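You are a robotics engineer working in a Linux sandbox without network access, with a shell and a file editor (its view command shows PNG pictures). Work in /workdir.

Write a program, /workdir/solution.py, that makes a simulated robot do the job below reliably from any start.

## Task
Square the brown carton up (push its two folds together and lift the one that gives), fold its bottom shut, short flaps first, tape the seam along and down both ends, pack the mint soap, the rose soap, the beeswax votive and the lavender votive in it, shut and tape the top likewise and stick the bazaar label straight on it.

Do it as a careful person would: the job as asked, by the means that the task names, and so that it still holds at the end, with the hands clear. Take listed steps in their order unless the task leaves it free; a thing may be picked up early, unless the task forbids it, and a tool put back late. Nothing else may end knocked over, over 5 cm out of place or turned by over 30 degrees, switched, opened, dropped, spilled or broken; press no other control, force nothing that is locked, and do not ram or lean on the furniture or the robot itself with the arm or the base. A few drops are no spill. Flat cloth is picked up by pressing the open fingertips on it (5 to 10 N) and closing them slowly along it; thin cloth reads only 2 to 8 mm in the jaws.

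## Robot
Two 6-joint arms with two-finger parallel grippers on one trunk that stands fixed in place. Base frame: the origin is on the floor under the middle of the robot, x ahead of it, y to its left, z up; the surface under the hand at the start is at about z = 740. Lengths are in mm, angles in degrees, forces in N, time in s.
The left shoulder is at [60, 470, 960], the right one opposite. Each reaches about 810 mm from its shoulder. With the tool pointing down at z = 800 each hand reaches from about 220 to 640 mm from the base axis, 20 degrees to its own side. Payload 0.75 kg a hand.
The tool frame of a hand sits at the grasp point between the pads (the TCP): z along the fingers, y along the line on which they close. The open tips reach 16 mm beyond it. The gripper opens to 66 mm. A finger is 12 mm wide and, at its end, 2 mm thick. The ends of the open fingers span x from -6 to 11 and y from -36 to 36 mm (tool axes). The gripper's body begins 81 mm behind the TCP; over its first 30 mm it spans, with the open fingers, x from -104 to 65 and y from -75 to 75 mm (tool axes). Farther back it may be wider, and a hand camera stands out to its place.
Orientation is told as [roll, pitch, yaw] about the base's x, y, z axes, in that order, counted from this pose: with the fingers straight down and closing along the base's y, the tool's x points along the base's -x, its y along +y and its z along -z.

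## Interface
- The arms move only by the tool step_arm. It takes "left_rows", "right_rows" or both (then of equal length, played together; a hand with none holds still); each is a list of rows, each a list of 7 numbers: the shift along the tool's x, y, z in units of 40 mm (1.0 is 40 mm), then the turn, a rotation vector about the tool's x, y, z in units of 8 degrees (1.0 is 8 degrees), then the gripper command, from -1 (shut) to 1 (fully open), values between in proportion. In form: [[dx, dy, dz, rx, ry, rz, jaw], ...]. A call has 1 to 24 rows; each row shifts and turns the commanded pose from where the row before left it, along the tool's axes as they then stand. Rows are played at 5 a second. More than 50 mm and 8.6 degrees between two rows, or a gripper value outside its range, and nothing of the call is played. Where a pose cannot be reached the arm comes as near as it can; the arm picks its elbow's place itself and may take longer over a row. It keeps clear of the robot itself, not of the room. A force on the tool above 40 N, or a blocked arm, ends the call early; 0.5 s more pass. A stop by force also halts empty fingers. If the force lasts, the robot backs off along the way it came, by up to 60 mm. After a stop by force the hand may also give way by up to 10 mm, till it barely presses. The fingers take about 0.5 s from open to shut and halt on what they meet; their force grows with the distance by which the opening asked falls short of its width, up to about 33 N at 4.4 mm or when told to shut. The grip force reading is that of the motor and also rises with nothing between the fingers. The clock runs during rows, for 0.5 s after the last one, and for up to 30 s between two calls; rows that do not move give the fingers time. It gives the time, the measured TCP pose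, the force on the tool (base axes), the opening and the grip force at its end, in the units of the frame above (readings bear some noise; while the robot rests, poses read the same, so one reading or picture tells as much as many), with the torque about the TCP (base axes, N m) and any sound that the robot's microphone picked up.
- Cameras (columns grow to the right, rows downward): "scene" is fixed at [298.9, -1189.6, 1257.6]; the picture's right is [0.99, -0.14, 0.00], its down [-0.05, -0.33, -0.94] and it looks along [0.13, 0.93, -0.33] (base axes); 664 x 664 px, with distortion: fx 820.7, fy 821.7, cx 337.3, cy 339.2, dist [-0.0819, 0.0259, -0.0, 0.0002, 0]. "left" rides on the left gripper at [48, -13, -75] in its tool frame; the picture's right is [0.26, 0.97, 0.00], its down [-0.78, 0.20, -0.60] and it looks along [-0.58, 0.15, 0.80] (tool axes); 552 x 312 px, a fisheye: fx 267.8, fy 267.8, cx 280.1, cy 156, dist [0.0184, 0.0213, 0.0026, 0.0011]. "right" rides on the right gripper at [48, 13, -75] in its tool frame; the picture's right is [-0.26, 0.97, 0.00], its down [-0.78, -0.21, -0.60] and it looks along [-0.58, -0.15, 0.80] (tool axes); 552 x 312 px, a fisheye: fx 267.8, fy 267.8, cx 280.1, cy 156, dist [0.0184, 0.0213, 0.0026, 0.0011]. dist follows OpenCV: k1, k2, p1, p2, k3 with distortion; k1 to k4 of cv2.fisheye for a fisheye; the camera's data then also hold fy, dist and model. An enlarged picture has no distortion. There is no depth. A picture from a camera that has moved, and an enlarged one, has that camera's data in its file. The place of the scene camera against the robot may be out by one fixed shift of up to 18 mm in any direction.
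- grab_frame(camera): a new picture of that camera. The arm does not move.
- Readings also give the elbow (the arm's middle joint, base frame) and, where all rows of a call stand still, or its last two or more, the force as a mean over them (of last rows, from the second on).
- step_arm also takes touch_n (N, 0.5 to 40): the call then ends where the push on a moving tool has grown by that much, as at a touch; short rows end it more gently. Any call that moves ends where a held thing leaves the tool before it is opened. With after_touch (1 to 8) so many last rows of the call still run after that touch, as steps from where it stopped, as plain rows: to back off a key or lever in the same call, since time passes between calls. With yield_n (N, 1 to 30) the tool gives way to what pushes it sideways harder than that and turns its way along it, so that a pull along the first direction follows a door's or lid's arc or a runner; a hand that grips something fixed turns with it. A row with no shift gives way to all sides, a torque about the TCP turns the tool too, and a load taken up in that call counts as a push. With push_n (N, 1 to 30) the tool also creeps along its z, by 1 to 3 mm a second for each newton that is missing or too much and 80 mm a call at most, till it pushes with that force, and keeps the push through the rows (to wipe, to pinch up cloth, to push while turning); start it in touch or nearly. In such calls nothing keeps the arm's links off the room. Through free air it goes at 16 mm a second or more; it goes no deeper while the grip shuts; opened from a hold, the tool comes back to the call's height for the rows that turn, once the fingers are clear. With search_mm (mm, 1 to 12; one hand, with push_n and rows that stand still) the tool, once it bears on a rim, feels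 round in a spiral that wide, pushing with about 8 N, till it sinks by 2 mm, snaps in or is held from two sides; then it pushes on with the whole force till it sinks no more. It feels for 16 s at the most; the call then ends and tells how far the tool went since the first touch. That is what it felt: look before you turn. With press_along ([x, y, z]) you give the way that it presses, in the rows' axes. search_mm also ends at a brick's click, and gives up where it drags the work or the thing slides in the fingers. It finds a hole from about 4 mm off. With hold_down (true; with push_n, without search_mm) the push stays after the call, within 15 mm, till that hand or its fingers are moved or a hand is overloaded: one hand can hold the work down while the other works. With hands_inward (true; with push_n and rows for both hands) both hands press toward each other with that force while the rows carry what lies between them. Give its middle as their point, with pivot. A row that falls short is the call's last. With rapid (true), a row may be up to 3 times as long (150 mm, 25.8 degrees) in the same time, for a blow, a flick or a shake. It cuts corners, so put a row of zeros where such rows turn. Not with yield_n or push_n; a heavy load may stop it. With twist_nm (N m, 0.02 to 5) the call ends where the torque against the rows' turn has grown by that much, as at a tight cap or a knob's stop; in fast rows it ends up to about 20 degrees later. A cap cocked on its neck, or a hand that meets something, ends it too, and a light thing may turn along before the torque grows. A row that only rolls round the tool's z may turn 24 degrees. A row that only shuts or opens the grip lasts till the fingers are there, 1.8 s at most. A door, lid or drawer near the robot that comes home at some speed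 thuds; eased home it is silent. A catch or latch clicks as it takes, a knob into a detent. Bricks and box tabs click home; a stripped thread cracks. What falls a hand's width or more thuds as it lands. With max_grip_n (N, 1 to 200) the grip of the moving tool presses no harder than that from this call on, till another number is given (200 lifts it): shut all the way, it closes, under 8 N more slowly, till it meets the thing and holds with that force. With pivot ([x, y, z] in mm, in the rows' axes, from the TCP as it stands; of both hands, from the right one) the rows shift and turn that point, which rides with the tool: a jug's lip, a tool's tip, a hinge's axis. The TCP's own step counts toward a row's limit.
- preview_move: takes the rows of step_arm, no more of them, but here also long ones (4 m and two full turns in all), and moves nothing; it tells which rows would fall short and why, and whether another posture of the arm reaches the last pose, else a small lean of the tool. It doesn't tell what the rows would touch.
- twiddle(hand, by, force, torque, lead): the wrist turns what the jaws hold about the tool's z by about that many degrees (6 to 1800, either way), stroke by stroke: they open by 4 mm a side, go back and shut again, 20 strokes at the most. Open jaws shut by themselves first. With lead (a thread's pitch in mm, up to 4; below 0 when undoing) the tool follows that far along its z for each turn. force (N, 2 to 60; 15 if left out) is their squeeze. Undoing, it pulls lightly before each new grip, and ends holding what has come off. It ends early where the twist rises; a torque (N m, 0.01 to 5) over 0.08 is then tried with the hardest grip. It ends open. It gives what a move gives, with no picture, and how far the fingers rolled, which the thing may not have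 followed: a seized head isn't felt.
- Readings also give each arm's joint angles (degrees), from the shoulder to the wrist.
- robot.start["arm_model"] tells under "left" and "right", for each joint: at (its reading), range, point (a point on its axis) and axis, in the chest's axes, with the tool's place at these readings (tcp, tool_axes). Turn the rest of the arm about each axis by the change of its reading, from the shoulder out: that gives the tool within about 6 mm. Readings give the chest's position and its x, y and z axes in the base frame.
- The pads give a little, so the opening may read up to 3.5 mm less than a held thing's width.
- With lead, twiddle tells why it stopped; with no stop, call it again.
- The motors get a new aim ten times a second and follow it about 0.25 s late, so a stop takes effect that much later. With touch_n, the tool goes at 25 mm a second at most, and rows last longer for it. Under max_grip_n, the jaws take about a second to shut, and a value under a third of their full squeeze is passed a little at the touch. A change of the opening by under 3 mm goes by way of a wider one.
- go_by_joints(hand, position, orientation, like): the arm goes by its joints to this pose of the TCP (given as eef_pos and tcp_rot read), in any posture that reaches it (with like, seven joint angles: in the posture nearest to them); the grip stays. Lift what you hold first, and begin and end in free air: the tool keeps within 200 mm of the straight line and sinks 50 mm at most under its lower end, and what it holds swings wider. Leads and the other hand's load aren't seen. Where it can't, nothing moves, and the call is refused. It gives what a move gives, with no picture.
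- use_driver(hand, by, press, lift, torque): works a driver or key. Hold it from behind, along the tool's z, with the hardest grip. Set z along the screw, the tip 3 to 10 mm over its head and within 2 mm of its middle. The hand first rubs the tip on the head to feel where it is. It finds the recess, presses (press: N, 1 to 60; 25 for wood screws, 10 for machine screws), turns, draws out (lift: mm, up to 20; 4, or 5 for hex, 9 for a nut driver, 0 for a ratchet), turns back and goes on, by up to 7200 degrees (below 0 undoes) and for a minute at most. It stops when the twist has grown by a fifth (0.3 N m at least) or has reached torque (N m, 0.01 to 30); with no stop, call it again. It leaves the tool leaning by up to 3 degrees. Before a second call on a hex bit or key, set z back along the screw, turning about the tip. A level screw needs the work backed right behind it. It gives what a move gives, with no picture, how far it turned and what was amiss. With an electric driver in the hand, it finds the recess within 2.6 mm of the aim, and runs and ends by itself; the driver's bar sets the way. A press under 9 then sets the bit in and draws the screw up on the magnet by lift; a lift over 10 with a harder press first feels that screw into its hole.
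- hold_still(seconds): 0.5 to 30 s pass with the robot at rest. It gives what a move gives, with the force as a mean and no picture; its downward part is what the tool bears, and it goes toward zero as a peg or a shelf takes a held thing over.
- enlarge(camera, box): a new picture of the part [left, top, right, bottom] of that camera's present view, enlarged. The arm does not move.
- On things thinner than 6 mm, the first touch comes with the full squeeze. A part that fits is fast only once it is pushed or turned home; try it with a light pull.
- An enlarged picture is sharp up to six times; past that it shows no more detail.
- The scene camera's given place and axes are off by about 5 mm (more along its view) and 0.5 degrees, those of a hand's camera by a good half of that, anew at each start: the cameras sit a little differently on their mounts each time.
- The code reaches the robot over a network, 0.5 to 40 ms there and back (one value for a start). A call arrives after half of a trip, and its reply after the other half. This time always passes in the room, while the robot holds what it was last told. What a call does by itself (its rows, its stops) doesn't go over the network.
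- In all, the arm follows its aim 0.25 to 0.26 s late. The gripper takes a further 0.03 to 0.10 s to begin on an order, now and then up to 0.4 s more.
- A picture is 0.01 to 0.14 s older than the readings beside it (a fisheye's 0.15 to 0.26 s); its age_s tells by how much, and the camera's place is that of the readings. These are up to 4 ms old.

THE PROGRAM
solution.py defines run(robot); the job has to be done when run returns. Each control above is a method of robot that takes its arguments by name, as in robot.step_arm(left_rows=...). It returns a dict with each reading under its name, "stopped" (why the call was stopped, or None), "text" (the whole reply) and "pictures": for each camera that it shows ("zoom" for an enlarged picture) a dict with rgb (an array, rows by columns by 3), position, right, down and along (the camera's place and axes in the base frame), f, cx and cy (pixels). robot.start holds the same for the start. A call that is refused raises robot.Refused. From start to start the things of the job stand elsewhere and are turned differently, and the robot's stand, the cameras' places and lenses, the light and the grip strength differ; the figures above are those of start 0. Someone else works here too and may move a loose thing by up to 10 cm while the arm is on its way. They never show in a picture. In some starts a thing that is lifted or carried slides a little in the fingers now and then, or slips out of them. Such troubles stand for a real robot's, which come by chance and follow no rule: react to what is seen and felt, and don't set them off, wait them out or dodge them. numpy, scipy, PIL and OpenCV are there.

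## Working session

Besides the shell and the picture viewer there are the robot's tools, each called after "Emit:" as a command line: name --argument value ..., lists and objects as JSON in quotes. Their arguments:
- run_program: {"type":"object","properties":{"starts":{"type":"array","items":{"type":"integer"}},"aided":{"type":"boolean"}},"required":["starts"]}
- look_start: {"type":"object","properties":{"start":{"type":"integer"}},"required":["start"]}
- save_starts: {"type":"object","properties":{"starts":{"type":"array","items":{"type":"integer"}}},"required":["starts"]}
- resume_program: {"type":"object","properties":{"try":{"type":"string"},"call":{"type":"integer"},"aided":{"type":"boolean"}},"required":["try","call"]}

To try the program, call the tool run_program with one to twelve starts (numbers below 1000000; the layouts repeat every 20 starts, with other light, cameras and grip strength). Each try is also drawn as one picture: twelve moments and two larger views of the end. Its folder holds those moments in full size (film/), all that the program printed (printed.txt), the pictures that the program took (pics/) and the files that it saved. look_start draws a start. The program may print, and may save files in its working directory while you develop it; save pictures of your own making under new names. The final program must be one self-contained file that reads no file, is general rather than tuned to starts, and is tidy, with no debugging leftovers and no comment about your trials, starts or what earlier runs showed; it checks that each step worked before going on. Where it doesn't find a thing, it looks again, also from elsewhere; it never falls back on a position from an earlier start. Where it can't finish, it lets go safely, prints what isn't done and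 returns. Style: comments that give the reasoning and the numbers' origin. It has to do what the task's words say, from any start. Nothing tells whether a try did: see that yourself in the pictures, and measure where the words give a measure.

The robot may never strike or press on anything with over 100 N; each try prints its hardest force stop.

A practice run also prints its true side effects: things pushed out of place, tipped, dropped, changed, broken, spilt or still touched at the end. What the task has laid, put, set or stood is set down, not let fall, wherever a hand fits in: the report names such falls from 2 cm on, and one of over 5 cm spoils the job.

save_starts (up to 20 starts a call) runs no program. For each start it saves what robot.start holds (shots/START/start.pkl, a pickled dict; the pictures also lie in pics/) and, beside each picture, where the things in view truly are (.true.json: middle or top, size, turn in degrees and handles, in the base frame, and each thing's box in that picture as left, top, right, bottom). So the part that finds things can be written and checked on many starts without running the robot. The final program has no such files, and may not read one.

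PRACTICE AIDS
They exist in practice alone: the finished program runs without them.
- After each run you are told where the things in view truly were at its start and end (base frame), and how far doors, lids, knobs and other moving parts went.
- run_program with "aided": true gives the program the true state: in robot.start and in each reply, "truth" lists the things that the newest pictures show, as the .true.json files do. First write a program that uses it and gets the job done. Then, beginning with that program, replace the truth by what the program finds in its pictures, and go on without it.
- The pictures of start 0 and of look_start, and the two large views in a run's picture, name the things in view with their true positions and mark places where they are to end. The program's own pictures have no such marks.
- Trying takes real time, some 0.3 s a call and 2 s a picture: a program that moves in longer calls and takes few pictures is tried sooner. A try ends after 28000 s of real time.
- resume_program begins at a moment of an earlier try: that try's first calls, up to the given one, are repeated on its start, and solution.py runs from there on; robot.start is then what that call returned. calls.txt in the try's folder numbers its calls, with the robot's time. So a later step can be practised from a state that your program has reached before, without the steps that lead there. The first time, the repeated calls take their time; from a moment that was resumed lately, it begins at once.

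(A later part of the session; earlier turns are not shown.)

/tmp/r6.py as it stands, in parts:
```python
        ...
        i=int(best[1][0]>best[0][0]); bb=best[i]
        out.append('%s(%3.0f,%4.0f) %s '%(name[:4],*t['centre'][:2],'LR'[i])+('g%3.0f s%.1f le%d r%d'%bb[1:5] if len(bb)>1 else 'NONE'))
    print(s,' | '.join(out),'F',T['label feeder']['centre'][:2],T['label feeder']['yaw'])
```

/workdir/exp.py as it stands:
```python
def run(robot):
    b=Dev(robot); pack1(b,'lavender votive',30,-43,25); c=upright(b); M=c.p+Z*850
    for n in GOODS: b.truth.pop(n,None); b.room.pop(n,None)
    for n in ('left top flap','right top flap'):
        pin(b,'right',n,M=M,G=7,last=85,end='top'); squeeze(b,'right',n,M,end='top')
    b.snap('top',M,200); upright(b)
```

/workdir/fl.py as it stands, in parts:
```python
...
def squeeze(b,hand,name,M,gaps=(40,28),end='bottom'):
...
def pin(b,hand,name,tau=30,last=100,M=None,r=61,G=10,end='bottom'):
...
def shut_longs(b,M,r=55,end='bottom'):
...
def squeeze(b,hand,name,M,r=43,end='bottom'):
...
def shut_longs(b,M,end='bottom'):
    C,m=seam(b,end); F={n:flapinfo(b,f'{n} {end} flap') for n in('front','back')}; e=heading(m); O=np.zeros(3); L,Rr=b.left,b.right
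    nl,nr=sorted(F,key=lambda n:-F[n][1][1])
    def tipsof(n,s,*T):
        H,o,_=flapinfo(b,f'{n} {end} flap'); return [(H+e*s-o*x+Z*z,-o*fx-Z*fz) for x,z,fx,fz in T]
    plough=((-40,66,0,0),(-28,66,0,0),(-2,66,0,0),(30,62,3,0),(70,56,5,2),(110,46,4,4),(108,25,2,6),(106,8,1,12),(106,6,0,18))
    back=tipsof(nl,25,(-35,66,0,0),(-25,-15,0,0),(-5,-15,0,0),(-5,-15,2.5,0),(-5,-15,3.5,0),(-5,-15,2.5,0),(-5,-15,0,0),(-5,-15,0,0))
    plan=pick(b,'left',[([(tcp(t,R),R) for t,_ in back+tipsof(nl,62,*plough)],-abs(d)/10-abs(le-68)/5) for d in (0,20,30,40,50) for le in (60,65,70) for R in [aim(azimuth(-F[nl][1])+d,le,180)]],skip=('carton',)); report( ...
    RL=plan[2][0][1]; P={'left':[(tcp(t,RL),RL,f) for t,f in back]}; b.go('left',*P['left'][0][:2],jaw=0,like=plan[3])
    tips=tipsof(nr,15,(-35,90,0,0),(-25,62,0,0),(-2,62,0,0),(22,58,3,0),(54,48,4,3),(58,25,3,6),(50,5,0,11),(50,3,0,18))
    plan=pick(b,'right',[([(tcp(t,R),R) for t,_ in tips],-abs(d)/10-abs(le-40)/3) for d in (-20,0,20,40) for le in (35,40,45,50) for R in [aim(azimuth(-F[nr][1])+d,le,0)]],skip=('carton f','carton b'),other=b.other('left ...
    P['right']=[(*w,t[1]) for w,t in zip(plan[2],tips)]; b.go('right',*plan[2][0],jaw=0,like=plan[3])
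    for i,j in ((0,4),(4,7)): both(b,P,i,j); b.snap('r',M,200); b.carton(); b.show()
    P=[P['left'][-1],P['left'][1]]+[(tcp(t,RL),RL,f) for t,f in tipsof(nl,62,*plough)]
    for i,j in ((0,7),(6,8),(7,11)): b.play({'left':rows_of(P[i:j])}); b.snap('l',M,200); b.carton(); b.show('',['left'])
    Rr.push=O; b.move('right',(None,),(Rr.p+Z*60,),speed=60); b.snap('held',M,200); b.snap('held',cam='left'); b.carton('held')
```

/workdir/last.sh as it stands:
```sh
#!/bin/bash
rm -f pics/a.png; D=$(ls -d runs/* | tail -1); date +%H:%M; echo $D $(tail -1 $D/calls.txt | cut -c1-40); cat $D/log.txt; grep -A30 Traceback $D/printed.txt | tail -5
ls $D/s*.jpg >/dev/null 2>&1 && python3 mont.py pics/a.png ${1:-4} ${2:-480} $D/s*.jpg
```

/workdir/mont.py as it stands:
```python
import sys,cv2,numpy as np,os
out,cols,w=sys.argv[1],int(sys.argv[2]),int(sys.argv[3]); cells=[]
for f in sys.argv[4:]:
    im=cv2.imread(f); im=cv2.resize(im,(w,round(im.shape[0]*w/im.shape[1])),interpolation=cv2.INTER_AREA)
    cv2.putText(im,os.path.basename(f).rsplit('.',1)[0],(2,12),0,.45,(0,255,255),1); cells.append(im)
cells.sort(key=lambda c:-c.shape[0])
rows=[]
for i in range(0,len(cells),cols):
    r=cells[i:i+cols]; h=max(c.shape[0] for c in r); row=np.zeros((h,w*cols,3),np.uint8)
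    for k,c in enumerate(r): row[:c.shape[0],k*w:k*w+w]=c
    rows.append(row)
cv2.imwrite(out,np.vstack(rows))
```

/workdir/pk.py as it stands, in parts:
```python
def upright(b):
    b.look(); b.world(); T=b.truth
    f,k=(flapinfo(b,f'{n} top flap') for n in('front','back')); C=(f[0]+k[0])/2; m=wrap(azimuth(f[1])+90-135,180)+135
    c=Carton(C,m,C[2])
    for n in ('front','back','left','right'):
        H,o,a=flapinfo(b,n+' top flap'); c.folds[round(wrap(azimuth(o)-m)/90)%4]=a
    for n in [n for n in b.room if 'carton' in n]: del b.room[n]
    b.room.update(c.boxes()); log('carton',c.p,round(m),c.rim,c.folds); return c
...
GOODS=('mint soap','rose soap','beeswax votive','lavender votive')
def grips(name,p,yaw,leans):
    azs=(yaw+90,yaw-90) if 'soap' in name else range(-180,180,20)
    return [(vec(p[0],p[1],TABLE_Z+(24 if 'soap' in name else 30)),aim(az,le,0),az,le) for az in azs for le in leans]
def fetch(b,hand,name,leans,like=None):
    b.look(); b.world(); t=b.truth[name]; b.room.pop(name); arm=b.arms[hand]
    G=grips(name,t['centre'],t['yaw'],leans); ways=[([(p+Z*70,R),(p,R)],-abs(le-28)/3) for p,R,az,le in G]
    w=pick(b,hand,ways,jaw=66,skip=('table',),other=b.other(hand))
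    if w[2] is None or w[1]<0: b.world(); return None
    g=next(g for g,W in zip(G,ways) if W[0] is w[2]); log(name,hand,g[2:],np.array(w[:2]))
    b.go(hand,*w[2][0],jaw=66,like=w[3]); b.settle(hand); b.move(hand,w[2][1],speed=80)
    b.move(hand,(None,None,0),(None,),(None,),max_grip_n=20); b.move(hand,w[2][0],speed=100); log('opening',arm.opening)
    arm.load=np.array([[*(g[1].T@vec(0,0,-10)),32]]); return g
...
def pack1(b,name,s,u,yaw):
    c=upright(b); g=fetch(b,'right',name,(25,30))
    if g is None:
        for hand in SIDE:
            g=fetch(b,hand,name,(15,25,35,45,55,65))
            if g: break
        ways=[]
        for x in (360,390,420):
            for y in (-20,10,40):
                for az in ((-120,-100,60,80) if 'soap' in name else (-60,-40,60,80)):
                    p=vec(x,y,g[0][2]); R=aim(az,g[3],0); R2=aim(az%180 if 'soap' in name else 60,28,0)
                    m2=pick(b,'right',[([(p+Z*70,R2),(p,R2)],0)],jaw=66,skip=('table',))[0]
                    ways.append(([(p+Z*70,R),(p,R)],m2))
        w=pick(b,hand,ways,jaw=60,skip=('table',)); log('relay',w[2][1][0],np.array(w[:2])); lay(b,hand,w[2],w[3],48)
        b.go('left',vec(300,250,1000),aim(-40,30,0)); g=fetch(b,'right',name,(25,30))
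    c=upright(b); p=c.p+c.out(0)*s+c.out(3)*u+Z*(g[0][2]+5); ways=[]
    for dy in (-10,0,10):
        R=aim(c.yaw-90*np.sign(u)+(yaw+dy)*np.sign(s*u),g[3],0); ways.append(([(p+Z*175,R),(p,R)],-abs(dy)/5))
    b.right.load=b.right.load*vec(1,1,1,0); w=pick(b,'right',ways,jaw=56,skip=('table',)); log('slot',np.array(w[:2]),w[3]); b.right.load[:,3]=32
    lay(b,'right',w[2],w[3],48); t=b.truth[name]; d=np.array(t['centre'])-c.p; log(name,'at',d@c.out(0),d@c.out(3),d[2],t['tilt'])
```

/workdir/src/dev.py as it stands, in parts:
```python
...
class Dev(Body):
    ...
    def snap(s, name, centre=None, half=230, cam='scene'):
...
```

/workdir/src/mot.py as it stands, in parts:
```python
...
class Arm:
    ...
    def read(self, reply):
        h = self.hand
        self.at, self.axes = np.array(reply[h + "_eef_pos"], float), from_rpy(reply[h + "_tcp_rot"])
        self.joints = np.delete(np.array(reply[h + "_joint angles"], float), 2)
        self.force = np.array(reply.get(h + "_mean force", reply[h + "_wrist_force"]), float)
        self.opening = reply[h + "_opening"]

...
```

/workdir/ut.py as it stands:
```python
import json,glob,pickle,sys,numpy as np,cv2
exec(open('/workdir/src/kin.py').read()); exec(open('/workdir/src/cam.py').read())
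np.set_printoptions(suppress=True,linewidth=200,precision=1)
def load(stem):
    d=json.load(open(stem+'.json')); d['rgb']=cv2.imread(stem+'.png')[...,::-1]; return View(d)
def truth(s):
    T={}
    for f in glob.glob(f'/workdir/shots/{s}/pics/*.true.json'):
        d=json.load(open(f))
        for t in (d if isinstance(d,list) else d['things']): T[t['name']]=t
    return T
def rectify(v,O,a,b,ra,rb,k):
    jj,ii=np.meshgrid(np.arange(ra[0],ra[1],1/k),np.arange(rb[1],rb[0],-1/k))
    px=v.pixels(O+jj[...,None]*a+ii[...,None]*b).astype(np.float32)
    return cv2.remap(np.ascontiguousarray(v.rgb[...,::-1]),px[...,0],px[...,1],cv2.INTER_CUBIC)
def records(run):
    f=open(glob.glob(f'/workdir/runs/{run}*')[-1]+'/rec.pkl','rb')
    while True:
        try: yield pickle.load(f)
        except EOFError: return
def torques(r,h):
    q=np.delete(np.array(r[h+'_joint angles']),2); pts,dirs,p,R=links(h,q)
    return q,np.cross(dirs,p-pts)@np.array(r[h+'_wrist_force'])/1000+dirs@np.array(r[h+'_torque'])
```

```bash
cd /tmp/dry && sed -i "s/,'F',T\['label feeder'\]\['centre'\]\[:2\],T\['label feeder'\]\['yaw'\])/,'F',*[(t['centre'][:2],t['yaw']) for n,t in T.items() if 'label' in n][-1:])/; s/'%s(%3.0f,%4.0f) %s '%(name\[:4\]/'%s(%3.0f,%4.0f)%s '%(name[:1]/; s/'g%3.0f s%.1f le%d r%d'%bb\[1:5\]/'g%3.0f s%.1f le%d'%bb[1:4]/" /tmp/r6.py && time python3 /tmp/r6.py; cd /workdir; cat lay.py | head -30; ls pics | head -40
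```

```text
0 m(352,  87)L g 22 s0.0 le25 | r(454, 107)L g 18 s0.0 le12 | b(385, 200)L g 28 s0.0 le25 | l(567,  69)L g -2 s0.2 le25 F ([586.0, 194.0], -75.0)
1 m(339,  46)L g 21 s0.0 le12 | r(600,-125)L NONE | b(461,  15)L g 21 s0.0 le25 | l(427,  91)L g 28 s0.0 le25 F ([597.0, 119.0], -86.0)
2 m(350,  62)L g 22 s0.0 le25 | r(384, 198)L g 22 s0.0 le25 | b(492,  93)L g 28 s0.0 le25 | l(605,  75)L g  8 s0.0 le35 F ([592.0, 201.0], -86.0)
3 m(624,-140)R g  6 s0.0 le25 | r(412,  90)L g  7 s0.0 le12 | b(340, 112)L g 28 s0.0 le25 | l(480,  -2)L g 28 s0.0 le25 F ([629.0, 44.0], -83.0)
4 m(400,   5)L g 22 s0.0 le25 | r(498, 144)L g -8 s0.0 le35 | b(362, 176)L g 28 s0.0 le25 | l(588, -55)R g 18 s0.4 le25 F ([591.0, 126.0], -84.0)
5 m(305,  54)L g 22 s0.0 le25 | r(446, 185)L g 22 s0.0 le25 | b(422,  37)L g 28 s0.0 le25 | l(557, -18)R g 19 s0.4 le25 F ([599.0, 108.0], -99.0)
6 m(486, -53)R g -9 s0.0 le12 | r(516, 127)L g 22 s0.0 le25 | b(319, 124)L g 28 s0.0 le25 | l(343,  -8)L g 28 s0.0 le25 F ([651.0, 70.0], -90.0)
7 m(397, 140)L g 20 s0.0 le25 | r(605, 219)L g  4 s0.0 le12 | b(394, 236)L g 28 s0.0 le25 | l(431,  33)L g 24 s0.0 le25 F ([560.0, 94.0], -101.0)
8 m(392, 204)L g 21 s0.1 le12 | r(517, 201)L g 22 s0.0 le25 | b(393, 113)L g 28 s0.0 le25 | l(483,  77)L g 28 s0.0 le25 F ([644.0, 117.0], -76.0)
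9 m(367,  30)R g  9 s0.0 le12 | r(467,  64)L g 22 s0.0 le25 | b(345, 120)L g 28 s0.0 le25 | l(355, -53)R g 19 s0.4 le25 F ([612.0, -44.0], -85.0)
10 m(297,  37)L g 22 s0.0 le25 | r(410, 147)L g 21 s0.0 le12 | b(550,  10)R g  3 s0.0 le35 | l(460,  52)L g 27 s0.0 le25 F ([593.0, 125.0], -90.0)
11 m(301, -13)L g 20 s0.0 le25 | r(318,  83)L g 19 s0.0 le25 | b(417,  96)L g 28 s0.0 le25 | l(491,  15)L g 21 s0.0 le25 F ([569.0, 148.0], -96.0)
12 m(523,  79)L g 22 s0.0 le25 | r(494, 236)L g 22 s0.0 le25 | b(345, 150)L g 28 s0.0 le25 | l(619,  51)L g-12 s0.2 le45 F ([651.0, 170.0], -90.0)
13 m(413, 246)L g 21 s0.0 le25 | r(516, 263)L g 21 s0.0 le12 | b(401,  97)L g 28 s0.0 le25 | l(643, 102)L g -2 s0.0 le45 F ([651.0, 220.0], -90.0)
14 m(468,  55)L g 22 s0.0 le25 | r(546, 148)L g 22 s0.0 le25 | b(348, 116)L g 28 s0.0 le25 | l(439, 173)L g 28 s0.0 le25 F ([642.0, 61.0], -65.0)
15 m(321, -82)L g  7 s0.1 le35 | r(332,   4)R g  8 s0.0 le12 | b(333,  92)L g 28 s0.0 le25 | l(470,  17)L g 28 s0.0 le25 F ([626.0, -75.0], -99.0)
16 m(372, 142)L g 22 s0.0 le25 | r(482, 272)L g 21 s0.0 le12 | b(394, 234)L g 28 s0.0 le25 | l(544, 163)L g 28 s0.0 le25 F ([677.0, 159.0], -89.0)
17 m(576,  30)L NONE | r(450, 274)L g 22 s0.0 le25 | b(380, 184)L g 28 s0.0 le25 | l(396, 111)L g 26 s0.0 le25 F ([618.0, 212.0], -71.0)
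18 m(375,  32)R g 19 s0.0 le12 | r(478, 136)L g 17 s0.4 le55 | b(554,  19)L g 15 s0.0 le55 | l(617, -90)R g  3 s0.0 le35 F ([586.0, 134.0], -86.0)
19 m(351, -91)R g-13 s0.0 le55 | r(468, 143)L g 22 s0.0 le25 | b(357,  83)L g 28 s0.0 le25 | l(434,  30)L g 28 s0.0 le25 F ([641.0, 73.0], -92.0)
import json,glob,pickle,numpy as np,cv2
exec(open('src/kin.py').read()); exec(open('src/cam.py').read())
def truth(s):
    T={}
    for f in glob.glob(f'shots/{s}/pics/*.true.json'):
        d=json.load(open(f))
        for t in (d if isinstance(d,list) else d['things']): T[t['name']]=t
    return T
if __name__=='__main__':
  ims=[]
  for s in range(20):
    T=truth(s); st=pickle.load(open(f'shots/{s}/start.pkl','rb')); v=View(st['pictures']['scene'])
    k=0.36; W,H=int(1150*k),int(720*k)
    jj,ii=np.meshgrid(np.arange(W),np.arange(H)); P=np.stack([880-ii/k,400-jj/k,np.full(ii.shape,745.)],-1)
    px=v.pixels(P).astype(np.float32); im=cv2.remap(v.rgb[...,::-1],px[...,0],px[...,1],cv2.INTER_LINEAR).copy()
    to=lambda p:(int((400-p[1])*k),int((880-p[0])*k))
    def rect(c,yaw,a,b,col):
        u=heading(yaw);w=heading(yaw+90);c=np.array(c,float)
        cv2.polylines(im,[np.array([to(c+u*a/2*i+w*b/2*j) for i,j in((1,1),(1,-1),(-1,-1),(-1,1))])],True,col,1)
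    for n,t in T.items():
        if 'size' in t and 'centre' in t and 'carton' not in n: rect(t['centre'],t['yaw'],*t['size'][:2],(0,0,255))
    t=T['brown carton inside']; u=heading(t['yaw']); 
    c=np.array(T['brown carton back wall']['centre'])-u*75; rect(c,t['yaw'],370,251,(255,0,0))
    cv2.putText(im,str(s),(3,18),0,.6,(0,255,255),2)
    for x in(300,400,500,600): cv2.circle(im,to((x,0)),2,(0,0,0),-1);cv2.circle(im,to((x,-470)),2,(0,0,0),-1)
    ims.append(im)
  cv2.imwrite('pics/a.png',np.vstack([np.hstack(ims[i:i+4]) for i in range(0,20,4)]))
b.png
m0.png
m12.png
m18.png
m6.png
real	0m41.068s
user	0m40.733s
sys	0m0.067s
```

```bash
cd /workdir && sed -i 's/if w\[2\] is None or w\[1\]<0/if w[2] is None or w[1]<-4/; s/range(-180,180,20)/range(-180,180,10)/; s/(15,25,35,45,55,65)/(15,25,35,40,45,50,55)/' pk.py && ./mk.sh gunx.py sq.py fl.py tp.py fp.py pk.py exp.py
```

```text
ok
```

Emit:
resume_program --try "059_start13" --call 343 --aided true

```text
start 13: the program crashed; ended at 499 s after 21 calls; force stops 0; side effects: none; picture: runs/061_start13/film.png
truly, at the start (base frame, mm): brown carton middle [460.0, -50.0, 742.0], turned -90.0 degrees; mint soap middle [413.0, 246.0, 753.0], turned -174.0 degrees; brown carton inside top [415.0, -50.0, 818.0], turned -90.0 degrees; rose soap middle [516.0, 263.0, 753.0], turned -86.0 degrees; beeswax votive middle [401.0, 97.0, 758.0], turned 82.0 degrees; lavender votive middle [643.0, 102.0, 758.0], turned 173.0 degrees; bazaar label middle [625.0, 220.0, 815.0], turned -90.0 degrees; brown carton front bottom flap middle [371.0, -50.0, 742.0], turned to 0.0 degrees (shut 90.0, open 0.0); brown carton left bottom flap middle [375.0, -15.0, 748.0], turned to 0.0 degrees (shut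 90.0, open 0.0); brown carton back bottom flap middle [371.0, -200.0, 751.0], turned to 0.0 degrees (shut 90.0, open 0.0); brown carton left wall middle [460.0, -15.0, 748.0], turned to 2.0 degrees (shut 90.0, open 0.0); brown carton back wall middle [460.0, -200.0, 751.0], turned to 178.0 degrees (shut 90.0, open 0.0); brown carton right bottom flap middle [375.0, -235.0, 744.0], turned to -0.0 degrees (shut 90.0, open 0.0); label feeder middle [651.0, 220.0, 777.0], turned -90.0 degrees; brown carton right wall middle [460.0, -235.0, 744.0], turned to 2.0 degrees (shut 90.0, open 0.0); brown carton left top flap middle [545.0, -15.0, 748.0], turned to 0.0 degrees (shut 90.0, open 0.0)
truly, at the end (base frame, mm): brown carton middle [352.0, -252.0, 792.0], turned 124.0 degrees; mint soap middle [463.0, -221.0, 760.0], turned -80.0 degrees; brown carton inside top [416.0, -210.0, 748.0], turned 124.0 degrees; rose soap middle [421.0, -159.0, 760.0], turned 145.0 degrees; beeswax votive middle [387.0, -258.0, 764.0], turned -114.0 degrees; lavender votive middle [633.0, 93.0, 758.0], turned 173.0 degrees; bazaar label middle [625.0, 220.0, 815.0], turned -90.0 degrees; brown carton front top flap middle [341.0, -259.0, 879.0], turned to -19.3 degrees (shut 90.0, open 0.0); brown carton left top flap middle [476.0, -300.0, 877.0], turned to 0.0 degrees (shut 90.0, open 0.0); brown carton back top flap middle [491.0, -152.0, 877.0], turned to -28.1 degrees (shut 90.0, open 0.0); brown carton right top flap middle [351.0, -114.0, 877.0], turned to -0.0 degrees (shut 90.0, open 0.0); brown carton left wall middle [476.0, -300.0, 792.0], turned to 87.4 degrees (shut 90.0, open 0.0); brown carton back wall middle [476.0, -162.0, 792.0], turned to 92.6 degrees (shut 90.0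, open 0.0); brown carton front bottom flap middle [383.0, -231.0, 742.0], turned to 90.1 degrees (shut 90.0, open 0.0); brown carton left bottom flap middle [453.0, -269.0, 745.0], turned to 89.8 degrees (shut 90.0, open 0.0); brown carton right wall middle [352.0, -114.0, 792.0], turned to 87.4 degrees (shut 90.0, open 0.0)
truly, parts that move: brown carton front bottom flap turns from 90 (shut) to 0 (open) degrees: 0 at the start, 0 to 90.1 on the way, 90.1 at the end; brown carton left bottom flap turns from 90 (shut) to 0 (open) degrees: 0 at the start, 0 to 89.8 on the way, 89.8 at the end; brown carton back bottom flap turns from 90 (shut) to 0 (open) degrees: 0 at the start, 0 to 0 on the way, 0 at the end; brown carton left wall turns from 90 (shut) to 0 (open) degrees: 2 at the start, 2 to 87.4 on the way, 87.4 at the end; brown carton back wall turns from 90 (shut) to 0 (open) degrees: 178 at the start, 92.6 to 178 on the way, 92.6 at the end; brown carton right bottom flap turns from 90 (shut) to 0 (open) degrees: -0 at the start, -0 to 89.8 on the way, 89.8 at the end; brown carton right wall turns from 90 (shut) to 0 (open) degrees: 2 at the start, 2 to 87.4 on the way, 87.4 at the end; brown carton left top flap turns from 90 (shut) to 0 (open) degrees: 0 at the start, 0 to 0 on the way, 0 at the end
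Traceback (most recent call last):
  File "solution.py", line 1091, in run
    b=Dev(robot); pack1(b,'lavender votive',30,-43,25); c=upright(b); M=c.p+Z*850
                  ~~~~~^^^^^^^^^^^^^^^^^^^^^^^^^^^^^^^
  File "solution.py", line 1085, in pack1
    c=upright(b); p=c.p+c.out(0)*s+c.out(3)*u+Z*(g[0][2]+5); ways=[]
                                                 ~^^^
TypeError: 'NoneType' object is not subscriptable
```

```bash
cd /workdir && ./last.sh 3 400 | grep -v "^carton" | cut -c1-170
```

```text
21:13
runs/061_start13 364 499.2 s grab_frame
lavender votive left (-20, 35) [4.6 7. ]
opening 0.0
relay [360.  40. 770.] [40.9 23. ]
[16] feel left True [365.8  41.9 763.2] lag [-2.5 -0.5 -0.1  0.7  1.1  1.3  4.2] F [-9.6 19.4  9.6]
                  ~~~~~^^^^^^^^^^^^^^^^^^^^^^^^^^^^^^^
  File "solution.py", line 1085, in pack1
    c=upright(b); p=c.p+c.out(0)*s+c.out(3)*u+Z*(g[0][2]+5); ways=[]
                                                 ~^^^
TypeError: 'NoneType' object is not subscriptable
```

View /workdir/pics/a.png

```text
The path /workdir/pics/a.png does not exist. Please provide a valid path.
```

```bash
cd /workdir && cat > exp.py <<'E'
def run(robot):
    b=Dev(robot); c=upright(b); M=c.p+Z*850
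    for n in GOODS[:3]: b.truth.pop(n,None); b.room.pop(n,None)
    for n in ('left top flap','right top flap'):
        pin(b,'right',n,M=M,G=7,last=85,end='top'); squeeze(b,'right',n,M,end='top')
    b.snap('top',M,200); upright(b)
    shut_longs(b,M,'top')
E
python3 - <<'E'
s=open('fl.py').read()
s=s.replace("plough=((-40,66,0,0),(-28,66,0,0),(-2,66,0,0),","plough=((-70,58,0,0),(-58,58,0,0),(-2,64,2,0),")
s=s.replace("back=tipsof(nl,25,(-35,66,0,0),(-25,-15,0,0),","back=tipsof(nl,25,(-70,58,0,0),(-55,-15,0,0),")
s=s.replace("(-35,90,0,0),(-25,62,0,0),(-2,62,0,0),(22,58,3,0),(54,48,4,3),(58,25,3,6),(50,5,0,11),(50,3,0,18)","(-60,90,0,0),(-50,56,0,0),(-2,60,2,0),(22,58,4,0),(66,48,5,3),(66,25,3,6),(58,5,0,11),(58,3,0,18)")
open('fl.py','w').write(s)
E
./mk.sh gunx.py sq.py fl.py tp.py fp.py pk.py exp.py
```

```text
ok
```

Emit:
resume_program --try "059_start13" --call 343 --aided true

```text
start 13: the program crashed; ended at 528 s after 43 calls; force stops 0; side effects: none; picture: runs/062_start13/film.png
truly, at the start (base frame, mm): brown carton middle [460.0, -50.0, 742.0], turned -90.0 degrees; mint soap middle [413.0, 246.0, 753.0], turned -174.0 degrees; brown carton inside top [415.0, -50.0, 818.0], turned -90.0 degrees; rose soap middle [516.0, 263.0, 753.0], turned -86.0 degrees; beeswax votive middle [401.0, 97.0, 758.0], turned 82.0 degrees; lavender votive middle [643.0, 102.0, 758.0], turned 173.0 degrees; bazaar label middle [625.0, 220.0, 815.0], turned -90.0 degrees; brown carton front bottom flap middle [371.0, -50.0, 742.0], turned to 0.0 degrees (shut 90.0, open 0.0); brown carton left bottom flap middle [375.0, -15.0, 748.0], turned to 0.0 degrees (shut 90.0, open 0.0); brown carton back bottom flap middle [371.0, -200.0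, 751.0], turned to 0.0 degrees (shut 90.0, open 0.0); brown carton left wall middle [460.0, -15.0, 748.0], turned to 2.0 degrees (shut 90.0, open 0.0); brown carton back wall middle [460.0, -200.0, 751.0], turned to 178.0 degrees (shut 90.0, open 0.0); brown carton right bottom flap middle [375.0, -235.0, 744.0], turned to -0.0 degrees (shut 90.0, open 0.0); label feeder middle [651.0, 220.0, 777.0], turned -90.0 degrees; brown carton right wall middle [460.0, -235.0, 744.0], turned to 2.0 degrees (shut 90.0, open 0.0); brown carton left top flap middle [545.0, -15.0, 748.0], turned to 0.0 degrees (shut 90.0, open 0.0)
truly, at the end (base frame, mm): brown carton middle [379.0, -271.0, 792.0], turned 125.0 degrees; mint soap middle [489.0, -236.0, 760.0], turned -79.0 degrees; beeswax votive middle [410.0, -270.0, 763.0], turned -109.0 degrees; lavender votive middle [643.0, 102.0, 758.0], turned 173.0 degrees; bazaar label middle [625.0, 220.0, 815.0], turned -90.0 degrees; brown carton right top flap middle [399.0, -163.0, 840.0], turned to 88.3 degrees (shut 90.0, open 0.0); brown carton right wall middle [376.0, -133.0, 792.0], turned to 87.4 degrees (shut 90.0, open 0.0); brown carton back top flap middle [516.0, -167.0, 877.0], turned to -28.1 degrees (shut 90.0, open 0.0); brown carton front top flap middle [369.0, -278.0, 879.0], turned to -19.3 degrees (shut 90.0, open 0.0); brown carton back wall middle [501.0, -177.0, 792.0], turned to 92.6 degrees (shut 90.0, open 0.0); brown carton left top flap middle [482.0, -286.0, 846.0], turned to 79.8 degrees (shut 90.0, open 0.0); brown carton back bottom flap middle [470.0, -199.0, 742.0], turned to 90.0 degrees (shut 90.0, open 0.0); brown carton front bottom flap middle [411.0, -249.0, 742.0], turned to 90.0 degrees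 (shut 90.0, open 0.0); brown carton left wall middle [505.0, -315.0, 792.0], turned to 87.4 degrees (shut 90.0, open 0.0); brown carton left bottom flap middle [481.0, -285.0, 745.0], turned to 89.7 degrees (shut 90.0, open 0.0); red tape gun middle [515.0, -462.0, 769.0], turned 6.0 degrees
truly, parts that move: brown carton front bottom flap turns from 90 (shut) to 0 (open) degrees: 0 at the start, 0 to 90.1 on the way, 90 at the end; brown carton left bottom flap turns from 90 (shut) to 0 (open) degrees: 0 at the start, 0 to 89.8 on the way, 89.7 at the end; brown carton back bottom flap turns from 90 (shut) to 0 (open) degrees: 0 at the start, 0 to 90 on the way, 90 at the end; brown carton left wall turns from 90 (shut) to 0 (open) degrees: 2 at the start, 2 to 87.4 on the way, 87.4 at the end; brown carton back wall turns from 90 (shut) to 0 (open) degrees: 178 at the start, 92.6 to 178 on the way, 92.6 at the end; brown carton right bottom flap turns from 90 (shut) to 0 (open) degrees: -0 at the start, -0 to 89.7 on the way, 89.7 at the end; brown carton right wall turns from 90 (shut) to 0 (open) degrees: 2 at the start, 2 to 87.4 on the way, 87.4 at the end; brown carton left top flap turns from 90 (shut) to 0 (open) degrees: 0 at the start, -1.3 to 149.8 on the way, 79.8 at the end
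Traceback (most recent call last):
  File "solution.py", line 1096, in run
    shut_longs(b,M,'top')
    ~~~~~~~~~~^^^^^^^^^^^
  File "solution.py", line 915, in shut_longs
    plan=pick(b,'left',[([(tcp(t,R),R) for t,_ in back+tipsof(nl,62,*plough)],-abs(d)/10-abs(le-68)/5) for d in (0,20,30,40,50) for le in (60,65,70) for R in [aim(azimuth(-F[nl][1])+d,le,180)]],skip=('carton',)); report('left',plan)
                                                                                                                                                                                                                     ~~~~~~^^^^^^^^^^^^^
  File "solution.py", line 765, in report
    R=plan[2][0][1]; log(hand,'worth/gap',np.array(plan[:2]),'q',plan[3],'az %.0f lean %.0f'%(azimuth(R[:,2]),math.degrees(math.acos(min(1,-R[2,2])))))
      ~~~~~~~^^^
TypeError: 'NoneType' object is not subscriptable
```

```bash
cd /workdir && ./last.sh 5 380 | grep -v "^carton" | sed 's/bbf=[0-9]* //; s/ [fl]bf=[0-9]*//g; s/ rbf=[0-9]*//; s/ [blr]w=[0-9]*//g' | cut -c1-150
```

```text
21:16
runs/062_start13 386 528.4 s grab_frame
left top flap [ 476. -300.  839.] -53.930590100419 0.0
right worth/gap [24.5 32.4] q [ 22.2  19.2  82.1   0.   78.7 -13.8] az 0 lean 0
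(-90, 0, 0, 10)
[6] pinch r p=[ 476.3 -301.5  916.5] e=[ 0.3 -1.5  0.5] F=[-1.2 -0.4  1.9] o=2.9 q=[ 22  22  88   0  70 -14]
[8] bent btf=-28 ftf=-19 ltf=23 rtf=-0 ([351.0, -252.0, 792.0], 124.0, 90)
[9] mid btf=-28 ftf=-19 ltf=50 rtf=-0 ([351.0, -252.0, 792.0], 124.0, 90)
[10] down r p=[ 436.1 -241.3  865.6] e=[1.4 2.  6.7] F=[0.3 1.6 8.8] o=16.8 q=[ 36  24  96 -12  60   6]
[11] down btf=-28 ftf=-19 ltf=80 rtf=-0 ([352.0, -250.0, 792.0], 123.0, 90)
[13] set btf=-28 ftf=-19 ltf=41 rtf=-0 ([350.0, -247.0, 792.0], 123.0, 90)
right worth/gap [13.6 15.8] q [ 20.9  16.3  93.1   2.9  61.  -15.9] az 36 lean 10
(-90, -10, 12)
[16] sq r p=[ 477.5 -283.7  847.4] e=[1.3 1.9 5.3] F=[0.1 0.5 8. ] o=65.8 q=[ 23  23 101   3  46 -15]
[17]  btf=-28 ftf=-19 ltf=104 ([350.0, -248.0, 792.0], 123.0, 90)
[18] sq r p=[ 485.5 -286.1  834. ] e=[ 7.3  2.3 19.2] F=[-11.4  -4.7  25.2] o=14.9 q=[ 22  25 102   4  42 -16]
[19]  btf=-28 ftf=-19 ltf=150 ([357.0, -252.0, 792.0], 124.0, 90)
[21] set btf=-28 ftf=-19 ltf=80 rtf=-0 ([357.0, -254.0, 792.0], 124.0, 90)
right top flap [ 355. -115.  839.] 126.86989764584402 -0.0
right worth/gap [24.5 40.5] q [50.3 21.6 78.4 -0.  80.  13.4] az 0 lean 0
(90, 0, 0, 10)
[25] pinch r p=[ 354.3 -116.1  914.6] e=[-0.7 -1.1 -1.4] F=[-1.9 -1.9  1.5] o=3.0 q=[50 24 85  0 71 14]
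[27] bent btf=-28 ftf=-19 ltf=80 rtf=16 ([371.0, -263.0, 792.0], 125.0, 90)
[28] mid btf=-28 ftf=-19 ltf=80 rtf=39 ([371.0, -264.0, 792.0], 125.0, 90)
[29] down r p=[ 401.9 -169.5  872.8] e=[ 4.8  1.7 13.9] F=[ 0.3 -2.6 18.7] o=23.1 q=[37 25 92 12 61 -6]
[30] down btf=-28 ftf=-19 ltf=80 rtf=64 ([373.0, -263.0, 792.0], 125.0, 90)
[32] set btf=-28 ftf=-19 ltf=80 rtf=33 ([377.0, -271.0, 792.0], 126.0, 90)
right worth/gap [16.6 18.8] q [49.4 18.4 89.9 -2.1 61.9 11.7] az 38 lean 10
(90, -10, -12)
[35] sq r p=[ 385.4 -132.   847. ] e=[1.6 1.1 4.9] F=[0.  0.3 7.4] o=65.7 q=[47 25 98 -2 47 10]
[36]  btf=-28 ftf=-19 ltf=80 rtf=105 ([377.0, -271.0, 792.0], 126.0, 90)
[37] sq r p=[ 384.8 -127.7  821.5] e=[3.1 2.7 6.7] F=[-1.8 -1.   8.8] o=10.3 q=[47 28 99 -3 43 10]
[38]  btf=-28 ftf=-19 ltf=80 rtf=168 ([380.0, -272.0, 792.0], 125.0, 90)
[40] set btf=-28 ftf=-19 ltf=80 rtf=88 ([379.0, -271.0, 792.0], 125.0, 90)
                                                                                                                                                      
  File "solution.py", line 765, in report
    R=plan[2][0][1]; log(hand,'worth/gap',np.array(plan[:2]),'q',plan[3],'az %.0f lean %.0f'%(azimuth(R[:,2]),math.degrees(math.acos(min(1,-R[2,2]))))
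      ~~~~~~~^^^
TypeError: 'NoneType' object is not subscriptable
```

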